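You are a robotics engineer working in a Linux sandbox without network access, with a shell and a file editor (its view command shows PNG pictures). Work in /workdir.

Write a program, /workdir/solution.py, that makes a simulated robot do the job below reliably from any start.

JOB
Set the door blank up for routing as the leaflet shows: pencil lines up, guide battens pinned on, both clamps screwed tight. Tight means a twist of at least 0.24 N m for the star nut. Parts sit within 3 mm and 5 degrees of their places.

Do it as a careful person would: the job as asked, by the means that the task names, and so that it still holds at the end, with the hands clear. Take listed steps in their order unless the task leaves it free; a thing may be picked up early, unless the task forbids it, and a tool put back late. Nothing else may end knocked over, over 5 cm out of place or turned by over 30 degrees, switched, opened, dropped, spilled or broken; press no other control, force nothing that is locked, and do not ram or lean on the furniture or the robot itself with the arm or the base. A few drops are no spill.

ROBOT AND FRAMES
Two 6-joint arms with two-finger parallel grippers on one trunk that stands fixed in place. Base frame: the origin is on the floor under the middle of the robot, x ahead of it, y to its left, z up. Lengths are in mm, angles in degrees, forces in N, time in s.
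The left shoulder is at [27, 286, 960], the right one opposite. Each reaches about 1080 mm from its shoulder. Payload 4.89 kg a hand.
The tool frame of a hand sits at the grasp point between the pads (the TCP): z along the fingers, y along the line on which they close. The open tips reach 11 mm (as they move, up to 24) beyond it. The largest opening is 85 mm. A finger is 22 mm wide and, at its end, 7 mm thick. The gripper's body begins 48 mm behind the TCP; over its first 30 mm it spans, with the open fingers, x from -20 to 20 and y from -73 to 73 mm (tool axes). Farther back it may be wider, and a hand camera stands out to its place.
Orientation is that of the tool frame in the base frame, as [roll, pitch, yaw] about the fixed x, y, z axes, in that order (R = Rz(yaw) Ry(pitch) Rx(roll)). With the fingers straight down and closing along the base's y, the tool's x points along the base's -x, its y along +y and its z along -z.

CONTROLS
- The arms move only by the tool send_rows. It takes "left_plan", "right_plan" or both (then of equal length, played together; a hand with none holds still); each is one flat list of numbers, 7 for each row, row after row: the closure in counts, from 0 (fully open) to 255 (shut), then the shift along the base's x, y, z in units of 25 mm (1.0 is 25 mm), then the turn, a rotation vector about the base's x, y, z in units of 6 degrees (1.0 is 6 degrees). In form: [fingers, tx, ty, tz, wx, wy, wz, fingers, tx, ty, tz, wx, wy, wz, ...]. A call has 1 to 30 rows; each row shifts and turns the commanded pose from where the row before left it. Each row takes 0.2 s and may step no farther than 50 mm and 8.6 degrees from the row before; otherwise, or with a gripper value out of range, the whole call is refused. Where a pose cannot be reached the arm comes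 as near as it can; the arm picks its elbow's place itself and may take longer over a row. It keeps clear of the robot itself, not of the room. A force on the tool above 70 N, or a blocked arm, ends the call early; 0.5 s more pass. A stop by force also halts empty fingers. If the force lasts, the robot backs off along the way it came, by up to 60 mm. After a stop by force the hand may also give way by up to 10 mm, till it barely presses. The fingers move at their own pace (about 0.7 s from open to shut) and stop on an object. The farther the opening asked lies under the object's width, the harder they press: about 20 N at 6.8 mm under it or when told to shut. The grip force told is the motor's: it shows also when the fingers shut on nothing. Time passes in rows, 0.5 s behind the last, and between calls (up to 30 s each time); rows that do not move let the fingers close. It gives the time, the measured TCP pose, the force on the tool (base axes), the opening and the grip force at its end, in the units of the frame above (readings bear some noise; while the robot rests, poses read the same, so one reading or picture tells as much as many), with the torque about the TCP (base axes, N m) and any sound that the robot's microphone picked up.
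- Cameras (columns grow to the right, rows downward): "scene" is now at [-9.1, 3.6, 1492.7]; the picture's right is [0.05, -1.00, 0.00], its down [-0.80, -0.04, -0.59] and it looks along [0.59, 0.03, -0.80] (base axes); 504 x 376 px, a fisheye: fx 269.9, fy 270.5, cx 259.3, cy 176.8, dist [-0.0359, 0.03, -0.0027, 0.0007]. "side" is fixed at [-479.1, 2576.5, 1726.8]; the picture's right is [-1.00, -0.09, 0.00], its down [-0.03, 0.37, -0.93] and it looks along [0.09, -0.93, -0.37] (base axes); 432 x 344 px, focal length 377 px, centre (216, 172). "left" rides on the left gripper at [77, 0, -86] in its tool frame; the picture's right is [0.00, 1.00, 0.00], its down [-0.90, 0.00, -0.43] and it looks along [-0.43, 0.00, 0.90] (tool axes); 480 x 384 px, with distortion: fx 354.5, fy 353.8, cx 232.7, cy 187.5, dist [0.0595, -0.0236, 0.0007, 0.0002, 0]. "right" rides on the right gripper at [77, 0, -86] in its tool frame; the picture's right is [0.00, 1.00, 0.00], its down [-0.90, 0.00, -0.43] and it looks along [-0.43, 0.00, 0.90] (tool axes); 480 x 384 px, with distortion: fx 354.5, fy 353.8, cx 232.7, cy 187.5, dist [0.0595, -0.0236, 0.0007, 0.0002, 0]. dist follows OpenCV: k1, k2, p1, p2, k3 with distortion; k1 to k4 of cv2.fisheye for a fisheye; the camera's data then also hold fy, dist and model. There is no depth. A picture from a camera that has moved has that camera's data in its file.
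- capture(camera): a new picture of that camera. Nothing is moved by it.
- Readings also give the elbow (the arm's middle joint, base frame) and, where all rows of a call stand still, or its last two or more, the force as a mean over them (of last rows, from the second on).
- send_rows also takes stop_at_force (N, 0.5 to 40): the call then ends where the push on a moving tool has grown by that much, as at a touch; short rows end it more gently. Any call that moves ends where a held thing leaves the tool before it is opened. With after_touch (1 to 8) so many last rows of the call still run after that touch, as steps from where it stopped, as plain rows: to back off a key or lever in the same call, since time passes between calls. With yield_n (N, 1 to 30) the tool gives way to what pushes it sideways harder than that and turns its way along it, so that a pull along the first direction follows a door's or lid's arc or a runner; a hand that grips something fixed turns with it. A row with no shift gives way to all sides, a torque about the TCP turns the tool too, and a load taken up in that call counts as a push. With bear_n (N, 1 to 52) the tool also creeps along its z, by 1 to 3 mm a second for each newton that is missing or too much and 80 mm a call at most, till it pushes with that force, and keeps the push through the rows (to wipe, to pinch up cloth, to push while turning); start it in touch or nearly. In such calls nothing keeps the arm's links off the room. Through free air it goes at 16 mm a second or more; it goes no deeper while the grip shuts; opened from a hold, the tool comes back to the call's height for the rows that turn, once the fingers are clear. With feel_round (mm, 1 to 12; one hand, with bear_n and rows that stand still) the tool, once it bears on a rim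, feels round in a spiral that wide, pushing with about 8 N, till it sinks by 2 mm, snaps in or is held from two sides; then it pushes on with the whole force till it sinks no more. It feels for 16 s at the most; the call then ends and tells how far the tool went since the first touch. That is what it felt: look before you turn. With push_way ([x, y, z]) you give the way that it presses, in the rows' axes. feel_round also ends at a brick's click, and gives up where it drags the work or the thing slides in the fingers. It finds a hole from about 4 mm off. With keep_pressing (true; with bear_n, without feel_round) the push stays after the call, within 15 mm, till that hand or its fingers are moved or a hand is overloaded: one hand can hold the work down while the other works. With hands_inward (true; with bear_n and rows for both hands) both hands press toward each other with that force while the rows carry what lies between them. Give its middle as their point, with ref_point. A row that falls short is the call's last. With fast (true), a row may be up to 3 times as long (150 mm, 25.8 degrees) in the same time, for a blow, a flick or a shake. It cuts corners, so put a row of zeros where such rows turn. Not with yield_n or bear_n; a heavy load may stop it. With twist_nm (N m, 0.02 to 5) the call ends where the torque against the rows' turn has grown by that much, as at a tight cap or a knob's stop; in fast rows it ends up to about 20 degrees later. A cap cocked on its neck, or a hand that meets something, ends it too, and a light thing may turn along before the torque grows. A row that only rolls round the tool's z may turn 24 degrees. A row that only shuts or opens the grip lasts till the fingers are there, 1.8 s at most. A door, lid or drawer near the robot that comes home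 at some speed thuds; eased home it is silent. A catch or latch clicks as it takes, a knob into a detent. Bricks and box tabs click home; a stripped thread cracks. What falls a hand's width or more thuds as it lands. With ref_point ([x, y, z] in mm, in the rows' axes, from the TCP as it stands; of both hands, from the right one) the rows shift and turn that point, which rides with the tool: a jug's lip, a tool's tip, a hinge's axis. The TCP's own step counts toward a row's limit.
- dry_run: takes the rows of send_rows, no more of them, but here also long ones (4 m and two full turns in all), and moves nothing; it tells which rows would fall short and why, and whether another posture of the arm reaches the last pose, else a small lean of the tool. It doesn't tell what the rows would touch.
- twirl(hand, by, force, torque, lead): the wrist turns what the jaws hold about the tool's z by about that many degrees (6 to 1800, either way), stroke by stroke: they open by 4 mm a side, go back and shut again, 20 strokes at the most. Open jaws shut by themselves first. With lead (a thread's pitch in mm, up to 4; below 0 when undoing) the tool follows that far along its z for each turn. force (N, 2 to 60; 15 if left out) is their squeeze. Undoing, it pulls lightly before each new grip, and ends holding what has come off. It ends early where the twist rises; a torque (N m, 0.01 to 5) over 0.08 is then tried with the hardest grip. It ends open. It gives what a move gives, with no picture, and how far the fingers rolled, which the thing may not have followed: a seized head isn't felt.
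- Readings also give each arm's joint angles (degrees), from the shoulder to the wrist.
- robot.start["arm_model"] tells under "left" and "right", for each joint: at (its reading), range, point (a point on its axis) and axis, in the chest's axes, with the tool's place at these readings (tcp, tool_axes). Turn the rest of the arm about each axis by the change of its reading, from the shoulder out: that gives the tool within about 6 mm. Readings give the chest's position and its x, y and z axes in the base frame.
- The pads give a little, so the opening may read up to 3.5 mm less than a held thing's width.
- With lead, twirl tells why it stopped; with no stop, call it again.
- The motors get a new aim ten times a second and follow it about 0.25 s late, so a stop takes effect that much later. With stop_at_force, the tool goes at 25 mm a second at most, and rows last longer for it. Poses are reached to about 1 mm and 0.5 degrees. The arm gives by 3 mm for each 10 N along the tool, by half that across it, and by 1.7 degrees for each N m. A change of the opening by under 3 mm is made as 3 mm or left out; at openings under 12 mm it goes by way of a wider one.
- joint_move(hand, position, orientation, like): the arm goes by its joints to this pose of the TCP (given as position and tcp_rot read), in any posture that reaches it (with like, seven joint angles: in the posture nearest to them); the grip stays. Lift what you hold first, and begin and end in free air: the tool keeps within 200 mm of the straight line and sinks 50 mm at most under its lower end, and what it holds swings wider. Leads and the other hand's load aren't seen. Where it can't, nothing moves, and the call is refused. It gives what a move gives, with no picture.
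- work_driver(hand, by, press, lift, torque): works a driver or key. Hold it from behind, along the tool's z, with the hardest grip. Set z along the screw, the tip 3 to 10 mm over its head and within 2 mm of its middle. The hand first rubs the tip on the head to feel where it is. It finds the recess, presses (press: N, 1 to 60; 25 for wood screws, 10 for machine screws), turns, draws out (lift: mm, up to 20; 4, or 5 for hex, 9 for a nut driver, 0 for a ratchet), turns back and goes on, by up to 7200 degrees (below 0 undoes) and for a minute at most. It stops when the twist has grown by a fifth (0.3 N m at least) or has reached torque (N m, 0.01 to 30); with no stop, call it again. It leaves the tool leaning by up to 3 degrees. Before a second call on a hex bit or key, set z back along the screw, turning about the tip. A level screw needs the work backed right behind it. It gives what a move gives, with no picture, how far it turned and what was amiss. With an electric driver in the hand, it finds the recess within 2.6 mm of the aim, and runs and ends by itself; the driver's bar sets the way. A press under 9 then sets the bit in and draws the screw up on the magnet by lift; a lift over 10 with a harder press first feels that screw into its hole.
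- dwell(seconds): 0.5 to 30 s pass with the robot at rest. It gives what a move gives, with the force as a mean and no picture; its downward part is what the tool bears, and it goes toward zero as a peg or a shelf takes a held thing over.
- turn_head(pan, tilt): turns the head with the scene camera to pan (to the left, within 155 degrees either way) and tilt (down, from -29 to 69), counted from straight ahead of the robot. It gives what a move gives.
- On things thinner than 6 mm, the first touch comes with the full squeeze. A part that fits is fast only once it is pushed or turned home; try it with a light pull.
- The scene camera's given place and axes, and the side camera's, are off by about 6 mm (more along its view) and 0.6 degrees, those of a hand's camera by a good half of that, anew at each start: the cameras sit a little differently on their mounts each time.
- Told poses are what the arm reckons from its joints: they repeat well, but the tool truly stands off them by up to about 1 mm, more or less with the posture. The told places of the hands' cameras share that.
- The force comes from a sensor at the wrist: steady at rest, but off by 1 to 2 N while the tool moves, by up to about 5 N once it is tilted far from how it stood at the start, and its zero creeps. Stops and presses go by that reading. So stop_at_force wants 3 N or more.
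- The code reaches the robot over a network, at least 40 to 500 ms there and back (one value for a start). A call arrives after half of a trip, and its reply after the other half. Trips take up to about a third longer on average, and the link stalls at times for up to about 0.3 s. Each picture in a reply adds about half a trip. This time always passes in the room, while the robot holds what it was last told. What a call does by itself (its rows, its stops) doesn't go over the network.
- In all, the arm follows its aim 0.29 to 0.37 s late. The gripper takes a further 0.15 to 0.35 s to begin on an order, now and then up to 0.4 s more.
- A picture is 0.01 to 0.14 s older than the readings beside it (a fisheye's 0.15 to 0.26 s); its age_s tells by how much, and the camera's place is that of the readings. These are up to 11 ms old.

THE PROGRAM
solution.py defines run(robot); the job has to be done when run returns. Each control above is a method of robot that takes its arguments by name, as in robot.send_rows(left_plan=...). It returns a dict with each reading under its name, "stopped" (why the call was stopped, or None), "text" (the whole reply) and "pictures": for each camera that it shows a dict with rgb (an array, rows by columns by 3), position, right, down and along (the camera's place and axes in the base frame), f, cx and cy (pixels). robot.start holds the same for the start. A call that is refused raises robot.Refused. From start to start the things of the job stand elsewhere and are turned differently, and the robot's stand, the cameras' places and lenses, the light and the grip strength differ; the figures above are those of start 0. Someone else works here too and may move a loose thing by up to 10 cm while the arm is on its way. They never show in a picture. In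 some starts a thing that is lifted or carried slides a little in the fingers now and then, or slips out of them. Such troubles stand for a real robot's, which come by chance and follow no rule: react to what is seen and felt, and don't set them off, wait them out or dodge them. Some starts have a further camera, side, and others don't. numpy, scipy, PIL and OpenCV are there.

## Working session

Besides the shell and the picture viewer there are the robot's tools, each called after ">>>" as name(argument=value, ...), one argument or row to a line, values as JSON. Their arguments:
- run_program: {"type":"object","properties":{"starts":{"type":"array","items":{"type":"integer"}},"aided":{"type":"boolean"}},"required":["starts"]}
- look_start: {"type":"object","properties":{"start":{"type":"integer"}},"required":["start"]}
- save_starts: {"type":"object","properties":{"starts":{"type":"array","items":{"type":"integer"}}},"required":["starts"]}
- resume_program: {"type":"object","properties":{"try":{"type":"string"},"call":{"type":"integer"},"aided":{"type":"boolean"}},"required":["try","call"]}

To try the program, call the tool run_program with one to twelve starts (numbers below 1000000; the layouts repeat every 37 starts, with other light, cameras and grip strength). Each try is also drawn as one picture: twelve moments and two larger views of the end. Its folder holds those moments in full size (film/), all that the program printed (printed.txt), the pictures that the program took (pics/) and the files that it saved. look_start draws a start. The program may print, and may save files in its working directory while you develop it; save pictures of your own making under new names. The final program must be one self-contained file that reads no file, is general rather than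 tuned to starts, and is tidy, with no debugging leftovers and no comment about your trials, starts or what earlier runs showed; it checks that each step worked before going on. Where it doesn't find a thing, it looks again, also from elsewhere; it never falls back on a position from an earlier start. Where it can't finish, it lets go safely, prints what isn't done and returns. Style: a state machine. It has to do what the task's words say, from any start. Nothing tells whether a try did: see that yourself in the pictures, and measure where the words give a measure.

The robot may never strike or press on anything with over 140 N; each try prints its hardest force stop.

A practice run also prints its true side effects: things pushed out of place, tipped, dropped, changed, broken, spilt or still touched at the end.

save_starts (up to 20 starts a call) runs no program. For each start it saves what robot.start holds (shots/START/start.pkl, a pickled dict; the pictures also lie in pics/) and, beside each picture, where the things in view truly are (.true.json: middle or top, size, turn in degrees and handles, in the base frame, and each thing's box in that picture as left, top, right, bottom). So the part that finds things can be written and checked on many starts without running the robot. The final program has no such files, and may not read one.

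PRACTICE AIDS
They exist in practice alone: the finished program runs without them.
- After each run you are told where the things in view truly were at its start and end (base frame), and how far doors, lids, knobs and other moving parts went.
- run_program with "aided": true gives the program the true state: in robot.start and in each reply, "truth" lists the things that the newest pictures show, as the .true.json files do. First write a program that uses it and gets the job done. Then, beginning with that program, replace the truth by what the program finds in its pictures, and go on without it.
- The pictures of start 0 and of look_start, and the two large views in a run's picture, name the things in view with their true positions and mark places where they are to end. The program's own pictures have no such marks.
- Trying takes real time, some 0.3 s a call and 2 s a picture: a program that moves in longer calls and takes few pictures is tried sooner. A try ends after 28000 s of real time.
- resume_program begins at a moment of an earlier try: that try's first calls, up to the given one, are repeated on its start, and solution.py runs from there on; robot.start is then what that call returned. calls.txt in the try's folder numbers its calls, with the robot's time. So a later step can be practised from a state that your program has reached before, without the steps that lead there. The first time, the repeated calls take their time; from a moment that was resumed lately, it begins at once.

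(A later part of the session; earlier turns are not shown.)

View /workdir/v/a.png

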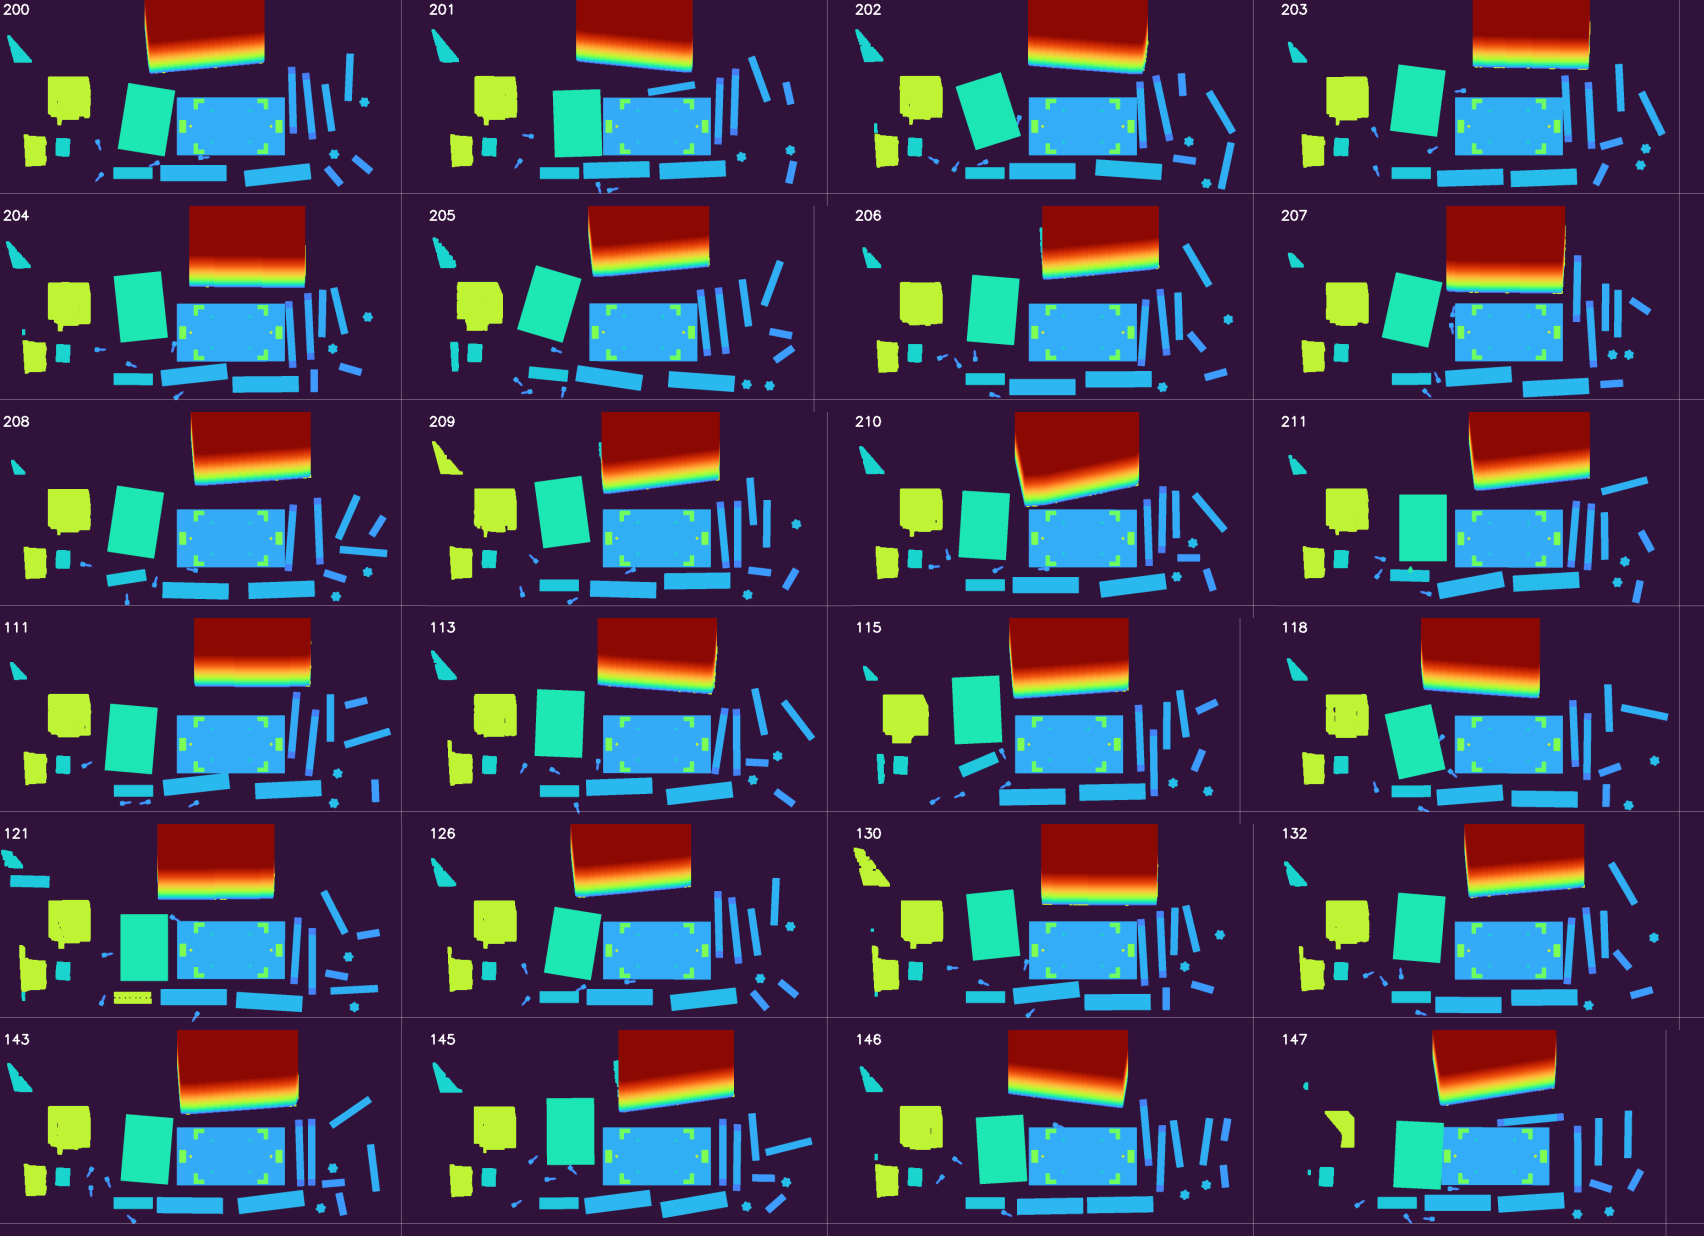

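```bash
cd /workdir && ls && wc -l src/*.py | grep -v y_resume && cat build.sh && cat mkresume.py | head -60
```

```text
__pycache__
build.sh
cal0.pkl
cam.py
crop.py
dev.py
e1.py
exp1.py
exp2.py
exp3.py
exp4.py
explib.py
falls.pkl
final.py
g_plan.bak
jigs.pkl
keep.py
lg.py
mkfinal.py
mkresume.py
mont.py
ov.py
p0.txt
p1.txt
pics
runs
shots
show.py
solution.py
src
src_bak_0030
src_bak_014
src_bak_018
start0
sub.py
t1.py
t10.py
t11.py
t12.py
t13.py
t14.py
t15.py
t16.py
t17.py
t18.py
t19.py
t2.py
t20.py
t21.py
t22.py
t23.py
t24.py
t25.py
t26.py
t27.py
t28.py
t29.py
t3.py
t30.py
t31.py
t32.py
t33.py
t34.py
t35.py
t36.py
t37.py
t38.py
t39.py
t4.py
t40.py
t41.py
t42.py
t43.py
t44.py
t45.py
t46.py
t47.py
t48.py
t49.py
t5.py
t50.py
t51.py
t52.py
t53.py
t54.py
t55.py
t56.py
t57.py
t58.py
t59.py
t6.py
t60.py
t61.py
t62.py
t7.py
t8.py
t9.py
tr.py
v
   184 src/a_core.py
    51 src/b_arm.py
   251 src/c_view.py
   183 src/d_parts.py
   176 src/e_bench.py
   441 src/f_find.py
   310 src/g_plan.py
   562 src/h_job.py
    76 src/x_exp.py
    21 src/z_drop.py
     2 src/z_survey.py
    15 src/z_try.py
  2273 total
#!/bin/bash
# usage: build.sh [extra files]
cat src/[a-w]_*.py "$@" > solution.py && python3 -m py_compile solution.py && wc -l solution.py
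# usage: mkresume.py run:call[:dropkind] ...   (keyed by the robot's clock)
import sys,pickle,zlib,base64
plain=lambda x: x.tolist() if hasattr(x,'tolist') else {k:plain(v) for k,v in x.items()} if isinstance(x,dict) else type(x)(plain(v) for v in x) if isinstance(x,(list,tuple)) else x
out={}
for a in sys.argv[1:]:
    run,c,*drop=a.split(':'); run='runs/'+run; c=int(c)
    SN,maps=pickle.loads(zlib.decompress(open(run+'/snaps.pkl','rb').read()))
    d=plain(SN[c]); d['things']=[t for t in d['things'] if not (t[2] is None and t[0].split()[0] in drop or t[2]==1 and t[0].split()[0]+'!' in drop)]
    t=[float(l.split()[1]) for l in open(run+'/calls.txt') if l.split()[0]==str(c)][0]
    out[t]=base64.b85encode(zlib.compress(pickle.dumps((c,d,maps)),9)); print(run,c,t)
open('src/y_resume.py','w').write('RESUME[0]=%r\n'%out)
```

```bash
cd /workdir && cat src/h_job.py
```

```text
# ---------------------------------------------------------------- the job

USUAL_TABLE_HEIGHT = 740.0
PARKED = {"left": hand_pose((440, 460, 1220)), "right": hand_pose((440, -370, 1220))}
SURVEY = {"right": ((700, -440), (930, -440), (930, -150), (700, -150)),
          "left": ((700, 440), (930, 440), (930, 150), (700, 150))}
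PRESS_DOWN = [0.0, 0.0, -1.0]
PITCH, TIGHTENING_TORQUE = 1.25, 0.35
TRIES_PER_PART = 30

# A held part that stays this far over its seat has caught on something.
CAUGHT = {STRIP: 6.0, DOOR: 8.0, LONG: 7.0, SHORT: 4.5, PIN: 8.0, BAR: 5.0, NUT: 8.0}
# How far aside from its seat, and how far over it, a part may be seen and still count as seated.
ASIDE = defaultdict(lambda: 2.9, {LONG: 1.9})
PROUD = defaultdict(lambda: 5.0, {SHORT: 4.5, PIN: 3.5, NUT: 2.8})
# The share of its edges that has to match for a part to count as found.
FOUND = defaultdict(lambda: 0.8, {PIN: 0.53})


def misfit(kind, pose, place):
    """How far a part stands aside from a place, and how far over it, at the most."""
    points = np.array([(0, 0, -10), (0, 0, 14)]) if kind in (PIN, NUT) else kind.skin[kind.skin[:, 2] == 0]
    misses = [place.local(variant(points)) - points for variant in variants(kind, pose)]
    return min((norm(miss[:, :2]).max(), miss[:, 2].max()) for miss in misses)


class Setback(Exception):
    """A step has failed; the job goes on from a fresh plan."""


class Job:
    """A state machine: each state is a method that returns the next one."""

    def __init__(self, robot):
        self.robot = robot
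        self.arms = {hand: Arm(robot, hand) for hand in HANDS}
        self.arm = self.arms["right"]
        links, hand = posture("right", self.arm.pose)[2], self.arm.pose(ANY_OPENING)
        self.bench = Bench(USUAL_TABLE_HEIGHT, min(links[:, 1].min() - LINK_RADIUS - 1, hand[:, 1].min() - 13))
        self.jigs = {}
        self.move = self.held = None
        self.tight = False
        self.most_seated, self.tries, self.trouble = 0, 0, "too many tries"

    def run(self, state):
        endings = {self.give_up: self.park, self.park: self.report, self.report: None}
        while state:
            note(state.__name__)
            try:
                state = state()
            except (Setback, self.robot.Refused, ValueError, cv2.error) as why:
                note("SETBACK", why, "" if isinstance(why, Setback) else traceback.format_exc()[-700:])
                self.tries, self.trouble = self.tries + 1, why
                state = endings.get(state, self.recover)
            if state and state not in endings and self.tries > TRIES_PER_PART:
                state = self.give_up

    # -------- moving and looking

    def use(self, hand):
        """Makes this the working arm, after parking the other."""
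        for other in self.arms.values():
            parked = PARKED[other.hand].moved((0, max(0.0, self.bench.wall + 235 - PARKED[other.hand].p[1]), 0))
            if other.hand != hand and norm(other.pose.p - parked.p) > 30:
                self.arm = other
                if not self.travel(parked):
                    raise Setback("there was no way to park the %s arm" % other.hand)
        self.arm = self.arms[hand]
        self.bench.jig = self.jigs.get(hand, self.bench.jig)

    def travel(self, goal, opening=None):
        """Takes the working hand, with what it holds, to the goal by a free way; tells whether there was one."""
        arm, bench, carrying = self.arm, self.bench, self.held is not None
        if opening is not None and opening < arm.opening - 3:
            arm.grip(opening)
        skin = ANY_OPENING if (opening or 0) > arm.opening + 3 else np.vstack(hand_skin(round(arm.opening)))
        if carrying:
            bench, skin = bench.without(self.move.thing), np.vstack([skin, self.held(self.move.thing.kind.skin)])
        relief = Relief(bench)
        way = relief.route(arm.hand, arm.pose, goal, skin)
        if way is None:
            note("no way", arm.pose, goal)
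            return False
        arm.asked = arm.asked if opening is None else opening
        rows = relief.low_rows(arm.hand, way, skin) if carrying else rows_along(arm.hand, way, 48.0)
        if not arm.send(rows + [goal]):
            note(arm.reply["stopped"], off(arm.pose, goal), [l for l in arm.reply["text"].split("\n") if "out of reach" in l])
            raise Setback("the %s arm was stopped on its way" % arm.hand)
        if carrying:
            self.keep_hold()
        return True

    def withdraw(self):
        """Raises the hand until it could open wide."""
        arm, relief = self.arm, Relief(self.bench)
        way = [arm.pose]
        while len(way) < 8 and (len(way) < 3 or relief.gap(way[-1](ANY_OPENING), 8) < 9):
            way.append(way[-1].raised(20))
        arm.go(way[2], drawn_in(arm.hand, way[-1]))

    def look_at(self, target, distance, wanted=None, **choice):
        """A view of the target by the working hand, as a list: empty where it finds no place to look from."""
        tools = vantages(self.arm.hand, Relief(self.bench), np.array(target, float), distance, **choice)
        for tool in itertools.islice((tool for tool in tools if not (wanted and self.bench.screens(wanted, tool))), 6):
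            if self.travel(tool, 85.0):
                return [self.arm.look()]
        return []

    def look_round(self, target, distance):
        """Two views of the target from places apart."""
        yaw, aside = 0.5 * stance(self.arm.pose)[0], 0.2 * distance * turn("z", 135 + 70 * self.tries)[:, 0]
        return [view for side in SIGNS for view in self.look_at(target + side * aside, distance, yaw=yaw)]

    def scan(self):
        """Views of the whole table, from a little elsewhere after each setback."""
        views, shift = [], 45 * turn("z", 100 * self.tries)[:, 0] * bool(self.tries)
        for hand in ("right", "left"):
            self.use(hand)
            for x, y in SURVEY[hand]:
                views += self.look_at(shift + (x, y, self.bench.table), 400.0)
            if not any(view.hand == hand for view in views):
                raise Setback("the %s hand found no place to look from" % hand)
        return views

    # -------- getting to know the bench

    def find_wall(self):
        """The table's right edge tells how far the right arm may go."""
        self.use("right")
        views = self.look_at((780, -520, self.bench.table), 480.0)
        edge = views and table_edge(views, self.bench.table, 1)
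        if edge:
            self.bench.wall = min(self.bench.wall, edge - 10)
        return self.survey

    def survey(self):
        """Finds the jig, learns from it how each hand's camera sits, and maps the table."""
        bench, views, jigs = self.bench, self.scan(), {}
        bench.jig = find_jig(views, bench.table)
        if bench.jig is None:
            raise Setback("the jig was not found")
        for hand, side in (("left", 1), ("right", -1)):
            self.use(hand)
            own = [view for view in views if view.hand == hand]
            for yaw in (70, 0, -75):
                own += self.look_at(bench.jig((-20, side * 50, 15)), 300.0, yaw=side * yaw, yaws=(0, 10, -10))
            self.arm.mount, jigs[hand], support = calibrate(own, bench.jig)
            note(hand, self.arm.mount.p - MOUNT.p, jigs[hand], support)
            if support < 0.7:
                raise Setback("the jig's edges don't match in the %s hand's pictures" % hand)
        bench.jig, bench.table = jigs["right"], np.mean([jig.p[2] for jig in jigs.values()]) - BOARD
        wall, bench.front = (table_edge(views, bench.table, axis) for axis in (1, 0))
        if wall is None or bench.front is None:
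            raise Setback("the table's edges were not found")
        bench.wall, self.jigs = wall - 15, jigs
        self.take_stock(views)
        return self.choose

    def take_stock(self, views):
        for kinds in (FLAT_KINDS, (PIN,)):
            find_things(views, self.bench, kinds)
            map_clutter(views, self.bench)
        note(self.bench.table, self.bench.wall, self.bench.front, len(self.bench.things))

    def search(self):
        """Looks over the whole table again, and on the jig for the parts that are still missing."""
        bench, views = self.bench, self.scan()
        refresh(views, bench)
        self.take_stock(views)
        missing = [kind for kind in ORDER if bench.missing(kind) > 0]
        views = self.look_round(bench.jig((0, 0, 30)), 420.0) if missing else []
        for kind in missing if views else ():
            found = locate(kind.postures, views, bench, bench.jig, 150.0)
            bench.things += [thing for thing in found[:1] if thing.support > FOUND[kind] - 0.08]
        kind = self.next_seat()[0]
        if not bench.loose(kind):
            self.tries += 6
            raise Setback("a %s was not found" % kind.name)
        return self.choose

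    # -------- taking a part

    def next_seat(self, kinds=ORDER):
        filled = [thing.seat for thing in self.bench.things]
        return next(((kind, seat) for kind in kinds for seat in kind.seats if seat not in filled), (None, None))

    def plan(self, things):
        """Plans a move for one of these things; where there is none, they have to be looked for anew."""
        kind = things[0].kind.proper
        self.move = best_move(self.bench, things, self.next_seat([kind])[1], aside=kind is not self.next_seat()[0])
        if self.move is None:
            note("NO GRIP")
            self.bench.things = [thing for thing in self.bench.things if thing not in things]
            self.tries, self.trouble = self.tries + 3, "no grip was found for a " + kind.name
        return self.move is not None

    def choose(self):
        seated = len(self.bench.things) - len(self.bench.loose())
        if seated > self.most_seated:
            self.most_seated, self.tries = seated, 0
        self.move, self.tight, self.tries = None, False, self.tries + 1
        kind, seat = self.next_seat()
        if kind is None:
            return self.park
        things = self.bench.over(kind, seat)[:1] or self.bench.loose(kind)
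        if not things or not self.plan(things):
            return self.search
        note(self.move.hand, self.move.thing, KNAME[self.move.thing.kind].count("*"), stance(self.move.tool), "cost %.1f" % self.move.cost, self.move.seat)
        return self.approach

    def approach(self):
        """Looks at the thing from above, and once more from just over the grip, as it may have been moved."""
        bench, thing = self.bench, self.move.thing
        self.use(self.move.hand)
        views = self.look_at(thing.pose.p, 170.0 + 0.55 * thing.kind.size[0], thing, yaw=stance(self.move.tool)[0] * 0.6)
        count = len(bench.loose(thing.kind.proper))
        if views and thing in refresh(views, bench, thing):
            return self.check if len(bench.loose(thing.kind.proper)) < count else self.choose
        if not self.plan([thing]):
            return self.search
        move = self.move
        self.use(move.hand)
        if not self.travel(move.tool.raised(HOVER), move.opening):
            raise Setback("there was no way to the " + thing.kind.name)
        kind, before = thing.kind, move.tool
        there = bench.screens(thing, self.arm.pose) or refit(thing, [self.arm.look()], bench)
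        if not there or thing.kind is not kind or norm(move.tool.p - before.p) > 3:
            raise Setback("the %s has moved" % thing.kind.name)
        note(thing, move.tool.p - before.p, stance(move.tool), move.opening)
        return self.grasp if move.grip.width else self.shove

    def shove(self):
        """Sets the shut fingertips down behind the thing and pushes it along."""
        move, arm = self.move, self.arm
        arm.go(move.tool.raised(20))
        arm.go(move.tool, step=5.0, stop_at_force=4.0)
        note("at", off(arm.pose, move.tool), arm.force)
        if arm.pose.p[2] > move.tool.p[2] + 1.5:
            raise Setback("the fingers did not get behind the " + move.thing.kind.name)
        start, (shift, _) = arm.pose, move.shoved(move.distance + Shove.GAP)
        arm.go(move.tool.moved(shift), step=5.0, stop_at_force=10.0)
        note("shoved", move.grip.family[1], move.grip.steer, move.distance, arm.reply["stopped"] is None, norm(arm.pose.p - start.p), arm.force)
        move.thing.pose = move.shoved(max(0.0, norm(arm.pose.p - start.p) - Shove.GAP))[1]
        self.bench.failed_grips[move.grip.family] += 1
        arm.go(arm.pose.moved(-3 * unit(shift)))
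        self.withdraw()
        return self.choose

    def holding(self):
        width = self.move.grip.width
        return max(1.5, width - 4) < self.arm.opening < width + 4

    def keep_hold(self):
        if not self.holding():
            raise Setback("the %s slipped out" % self.move.thing.kind.name)

    def grasp(self):
        move, arm = self.move, self.arm
        arm.go(move.tool.raised(24))
        if arm.go(move.tool, step=8.0, stop_at_force=5.0) or arm.pose.p[2] < move.tool.p[2] + 1.0:
            note("at", off(arm.pose, move.tool))
            miss = move.tool.local(arm.pose.p) * [1, 0, 1]
            arm.grip(max(0.0, move.grip.width - 10))
            note("width", arm.opening, arm.force)
            if self.holding():
                self.held, move.thing.seat = move.grip.pose.inv().moved(-miss), None
                arm.go(arm.pose.raised(HOVER - 12), step=12.0)
                if move.thing.kind is DOOR and not self.bench.loose(REST):
                    self.bench.things.append(Thing(REST, move.thing.pose.at_height(self.bench.table)))
                self.keep_hold()
                return self.carry if move.seat else self.turn_over if move.way else self.lay_down
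            arm.grip(move.opening)
        raise Setback("the grip on the %s missed" % move.thing.kind.name)

    def lay_down(self):
        """Lays the held thing on the place planned for it, else on any free one or back where it was."""
        move, arm, bench = self.move, self.arm, self.bench
        relief, kind = Relief(bench.without(move.thing)), move.thing.kind
        others = itertools.islice(free_places(relief, kind, arm.pose), 40)
        places = [move.target] * (move.seat is None) + [place for other in others for place in variants(kind, other)]
        places.insert(0 if kind is DOOR and move.seat else len(places), move.source)
        for hold, place in itertools.product((self.held.inv(), move.grip.pose), places):
            goal = resting(bench, place * hold, move.grip)
            cost, opening = hold_cost(relief, arm.hand, goal, move.grip)
            if cost < 6 and self.travel(goal.raised(20)):
                arm.go(goal.raised(0.3), step=4.0, stop_at_force=4.0)
                move.thing.pose, self.held = place, None
                arm.grip(opening)
                self.withdraw()
                return self.inspect if move.seat else self.choose
        raise Setback("there was no place to lay the %s down" % kind.name)

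    def turn_over(self):
        """Sets a part that had fallen over down again, turned back, and draws the fingers out from under it."""
        move, arm = self.move, self.arm
        if not self.travel(move.way[0]):
            raise Setback("there was no way to turn the %s over" % move.thing.kind.name)
        arm.go(*move.way[1:], step=12.0, stop_at_force=15.0)
        note("turned", arm.reply["stopped"] is None, off(arm.pose, move.way[-1]), arm.force, arm.opening)
        move.thing.pose, self.held = move.target, None
        arm.grip(move.release)
        arm.go(arm.pose * Pose((0, 0, -25)), step=10.0)
        self.withdraw()
        return self.check

    # -------- putting a part into its seat

    def feel_load(self, view):
        """Measures how the thing sits between the pads."""
        thing, known = self.move.thing, view.tool * self.held
        pose, support = fit_in_hand(thing.kind, view, known, self.bench.without(thing).models())
        note("in hand", off(pose, known), "%.2f" % support)
        if support > 0.55:
            self.held = view.tool.inv() * pose

    def over_seat(self, inward, height, offset=(0, 0)):
        """The tool's pose that has the held part at a point of its way into the seat."""
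        move = self.move
        toward = -np.sign(move.seat.p) * ((0, 1, 0) if move.thing.kind is SHORT else (1, 0, 0))
        return self.bench.jig * move.target.moved(inward * toward + (*offset, height)) * self.held.inv()

    def carry(self):
        kind = self.move.thing.kind
        if kind is not PIN:
            self.feel_load(self.arm.look())
        inward, height = WAYS_IN[kind][0]
        if not self.travel(self.over_seat(inward, height + 4)):
            raise Setback("there was no way to the seat of the " + kind.name)
        return self.insert if kind is PIN else self.seat

    def sight_seat(self):
        """Measures the held part and the jig afresh from where the hand hovers."""
        move, arm, bench = self.move, self.arm, self.bench
        view = arm.look()
        self.feel_load(view)
        others = bench.without(move.thing).models()[1:] + [(move.thing.kind.shape, view.tool * self.held)]
        jig, support = fit_pose(JIG.shape, self.jigs[arm.hand], [view], (0.4, 0.4, 0.3, 0, 0, 0.1), others, 4.0)
        note("jig", off(jig, self.jigs[arm.hand]), "%.2f" % support)
        bench.jig = jig if support > 0.6 else self.jigs[arm.hand]
        relief, last = Relief(bench.without(move.thing)), self.over_seat(*WAYS_IN[move.thing.kind][-1])
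        if not relief.reaches(arm.hand, last, 0.0) or not relief.room(last.raised(1.5), move.grip.width):
            raise Setback("the %s has slid too far in the fingers" % move.thing.kind.name)

    def feel_about(self, middle, radius):
        """Bears lightly on a part that has caught and circles round the middle, so that it drops in."""
        z, rows = self.arm.pose.p[2], []
        for i in range(24):
            size, angle = radius * min(1.0, (i + 2) / 14, (23 - i) / 3), i * np.pi / 3.5
            swing = turn("z", 0.3 * size * np.sin(1.7 * angle))
            rows.append(Pose((*(middle.p[:2] + size * np.array([np.cos(angle), np.sin(angle)])), z), swing @ middle.R))
        self.arm.send(rows, bear_n=5.0, push_way=PRESS_DOWN)

    def lower(self, inward, height):
        """Takes the held part to the next point of its way in; tells whether it got there."""
        arm, goal = self.arm, self.over_seat(inward, height)
        if arm.pose.p[2] < goal.p[2] + 1.5:
            return arm.go(goal, step=3.0)
        for radius in (1.2, 2.2, None):
            arm.go(goal, step=2.0, stop_at_force=4.5)
            note("   ", height, arm.reply["stopped"] is None, off(arm.pose, goal), arm.force)
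            self.keep_hold()
            if arm.pose.p[2] < goal.p[2] + 1.2:
                return True
            if radius is None or self.move.thing.kind is NUT:
                return False
            self.feel_about(goal, radius)
            note("felt", arm.reply["stopped"], off(arm.pose, goal), arm.force)

    def is_down(self):
        """Whether all of the held part has come down to where it is to be let go."""
        self.keep_hold()
        move, view = self.move, self.arm.look()
        self.feel_load(view)
        kind = move.thing.kind
        place = (self.bench.jig * move.target).raised(WAYS_IN[kind][-1][1])
        miss = place.local(view.tool(self.held(kind.skin))) - kind.skin
        note("miss", miss.min(0), miss.max(0))
        return miss[:, 2].max() < CAUGHT[kind]

    def seat(self):
        kind, arm = self.move.thing.kind, self.arm
        (inward, height), *way = WAYS_IN[kind]
        for _ in range(3):
            self.sight_seat()
            arm.go(self.over_seat(inward, height - 2), step=6.0)
            if all(self.lower(*point) for point in way) and kind is SHORT:
                self.feel_about(self.over_seat(0.3, 0), 1.1)
            if self.is_down():
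                return self.release
            note("CAUGHT")
            arm.go(arm.pose.at_height(self.over_seat(inward, height + 4).p[2]), self.over_seat(inward, height + 4), step=12.0)
            self.keep_hold()
        raise Setback("the %s would not go into its seat" % kind.name)

    def insert(self):
        """Tries the pin's tip in its hole, then a little nearer and farther as the camera sees it."""
        arm = self.arm
        ahead = self.bench.jig.R.T @ unit(arm.pose.R[:, 2] * [1, 1, 0])
        for shift in (0, -2.5, 2.5, -5, 5):
            self.sight_seat()
            over, entered, deep = (self.over_seat(0, height, shift * ahead[:2]) for height in (28, 21, 11))
            arm.go(over, step=4.0)
            if arm.go(entered, step=1.0, stop_at_force=3.5):
                arm.go(deep, step=2.0, stop_at_force=6.0)
            note(shift, arm.reply["stopped"] is None, off(arm.pose, deep), arm.force)
            if self.is_down():
                return self.release
            note("CAUGHT")
            arm.go(arm.pose.at_height(over.p[2] + 7), step=8.0)
            self.keep_hold()
        raise Setback("a pin would not go into its hole")

    def release(self):
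        move = self.move
        move.thing.pose, move.placed, self.held = self.bench.jig * move.target, True, None
        self.arm.grip(move.release)
        self.withdraw()
        return {PIN: self.push_home, NUT: self.screw}.get(move.thing.kind, self.check)

    def push_home(self):
        """Presses on the pin's head with the lower corner of the shut fingertips."""
        move, arm = self.move, self.arm
        place = self.bench.jig * move.target
        home = Pose(place((0, 0, 14)), (place * move.grip.pose).R) * Pose((-11, 0, -tip_reach(0)))
        if not self.travel(home.raised(34), 0.0):
            raise Setback("there was no way to the pin's head")
        arm.go(home.raised(18))
        arm.go(home.raised(-4), step=2.0, stop_at_force=10.0)
        note("pushed", arm.reply["stopped"] is None, arm.pose.p - home.p, arm.force)
        if arm.pose.p[2] > home.p[2] + 1.0:
            arm.send([arm.pose] * 10, bear_n=25.0, push_way=PRESS_DOWN)
            note("pushed harder", arm.pose.p - home.p, arm.force)
        self.withdraw()
        return self.check

    def screw(self):
        """Twirls the nut down its stud until the twist rises; one that has bound too high is first undone a little."""
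        move, arm = self.move, self.arm
        home = self.bench.jig * move.target * move.grip.pose
        if not self.travel(home.raised(HOVER), move.release):
            raise Setback("there was no way to the nut")
        arm.go(home.raised(24))
        for _ in range(6):
            arm.go(home.raised(np.clip(arm.pose.p[2] - home.p[2], 0, 7)), step=4.0, stop_at_force=5.0)
            by, lead = (-720, -PITCH) if self.tight else (1800, PITCH)
            arm.reply = self.robot.twirl(hand=arm.hand, by=by, force=15, torque=TIGHTENING_TORQUE, lead=lead)
            arm.asked = arm.opening
            note(arm.reply["stopped"], arm.pose.p - home.p)
            self.tight = by > 0 and "twist" in (arm.reply["stopped"] or "")
            if self.tight:
                break
        arm.grip(move.release)
        self.withdraw()
        return self.check

    # -------- checking

    def sight(self, thing, seat, views, spread=70.0):
        """A part as the views show it, about a seat or round where it was, and how far it is aside from and over the seat."""
        rest, kind, fits = self.bench.without(thing), thing.kind.proper, [Thing(thing.kind, thing.pose)]
        if seat:
            others, jig = rest.models(), self.jigs[self.arm.hand]
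            jig, _ = fit_pose(JIG.shape, jig, views, (0.6, 0.6, 0.4, 0, 0, 0.1), others[1:] + [thing.model], 4.0)
            starts = [flat(0, 0, z) * spin for z in ((0, 7, 13) if kind in (PIN, NUT) else (0,)) for spin in kind.rests[:4]]
            freedom = (2, 2, 2, 1, 1, 8) if kind is NUT else (2, 2, 2, 0.7, 1.5, 1)
            fits += [Thing(kind, *fit_pose(kind.shape, jig * seat * start, views, freedom, others)) for start in starts]
        if views and not self.tight and ranked(fits)[0].support < 0.85:
            fits += locate([kind] if thing.seat else kind.postures, views, rest, thing.pose, spread)[:1]
        seen = ranked(fits)[0]
        note("SIGHT", kind.name, kind.postures.index(seen.kind), off(seen.pose, jig * seat) if seat else seen.pose, np.array([fit.support for fit in fits[1:]]))
        return (seen, *(misfit(kind, seen.pose, jig * seat) if seat and seen.kind is kind else (np.inf, np.inf)))

    def review(self, views, leeway=0.0):
        """Seated parts that have been knocked aside count as loose again, with those that lie on them."""
        bench = self.bench
        for thing in [t for t in bench.things if t.seat and t.kind in (LONG, SHORT, BAR) and t is not self.move.thing]:
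            above = [t for t in bench.over(thing.kind, thing.seat) if t.seat] if thing.seat else ()
            if (thing.seat and not any(t.kind in (PIN, NUT) for t in above)
                    and colour_share(thing, views, bench.without(thing).models())[0] > 0.6):
                seen, aside, _ = self.sight(thing, thing.seat, views)
                if seen.support > 0.75 and aside > ASIDE[thing.kind] + leeway and norm(seen.pose.p - thing.pose.p) > 1.5:
                    note("KNOCKED", aside)
                    thing.kind, thing.pose = seen.kind, seen.pose
                    for loosened in [thing] + above:
                        loosened.seat = None

    def inspect(self):
        self.review(self.look_round(self.bench.jig((0, 0, 30)), 380.0))
        return self.check

    def check(self):
        """Looks where the part has come to rest: in its seat, part way in, or somewhere about."""
        move, bench, thing, kind = self.move, self.bench, self.move.thing, self.move.thing.kind.proper
        seat = move.seat if move.seat and norm(thing.pose.p[:2] - (bench.jig * move.seat).p[:2]) < 60 else None
        sure, sightings = min(FOUND[kind], 0.65 if move.placed else 1.0), []
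        for distance, spread in ((200.0 + 0.5 * kind.size[0], 70.0), (320.0 + 0.4 * kind.size[0], 110.0), (480.0, 150.0)):
            views = self.look_round(thing.pose.p, distance)
            sightings.append(self.sight(thing, seat, views, spread))
            seen, aside, over = max(sightings, key=lambda sighting: sighting[0].support)
            if seen.support > sure:
                break
        bench.things = bench.without(thing).things
        if seen.support < sure - 0.08:
            raise Setback("the %s was not found again" % kind.name)
        thing.kind, thing.pose = seen.kind, seen.pose
        bench.things.append(thing)
        if aside < ASIDE[kind] and over < PROUD[kind] and (self.tight or kind is not NUT):
            thing.pose, thing.seat = seen.pose if kind is NUT else bench.jig * seat, seat
            bench.failed_grips.clear()
        elif aside < ASIDE[kind] and (kind is NUT or kind is PIN and bench.failed_grips[move.grip.family] < 2):
            self.tries += 5
            bench.failed_grips[move.grip.family] += 1
            return self.screw if kind is NUT else self.push_home
        self.review(views, 1.0)
        return self.choose

    # -------- setbacks and the end

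    def recover(self):
        if not self.jigs:
            self.tries += 6
            return self.survey
        if self.move:
            self.bench.failed_grips[self.move.grip.family] += 1
        if self.held is not None and self.holding():
            self.arm.go(drawn_in(self.arm.hand, self.arm.pose.raised(15)), step=12.0)
            return self.lay_down
        fell, self.held = self.held and self.arm.pose * self.held, None
        self.withdraw()
        if fell:
            note("FELL", fell)
            self.move.thing.pose = fell.at_height(min(fell.p[2], self.bench.table + 60))
        return self.check if fell else self.choose

    def give_up(self):
        """Sets down whatever is held where the hand is."""
        print("Gave up:", self.trouble)
        arm, held, self.held = self.arm, self.held, None
        if held is not None:
            arm.go(arm.pose.at_height(self.bench.table), step=4.0, stop_at_force=4.0)
            arm.grip(self.move.opening)
        self.withdraw()
        return self.park

    def park(self):
        self.use("left")
        self.use("right")
        return self.report

    def report(self):
        for kind in ORDER:
            missing = len(kind.seats) - sum(t.kind is kind and t.seat is not None for t in self.bench.things)
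            if missing:
                print("Not done: %d x %s" % (missing, kind.name))
        return None


def run(robot):
    job = Job(robot)
    job.run(job.find_wall)
```

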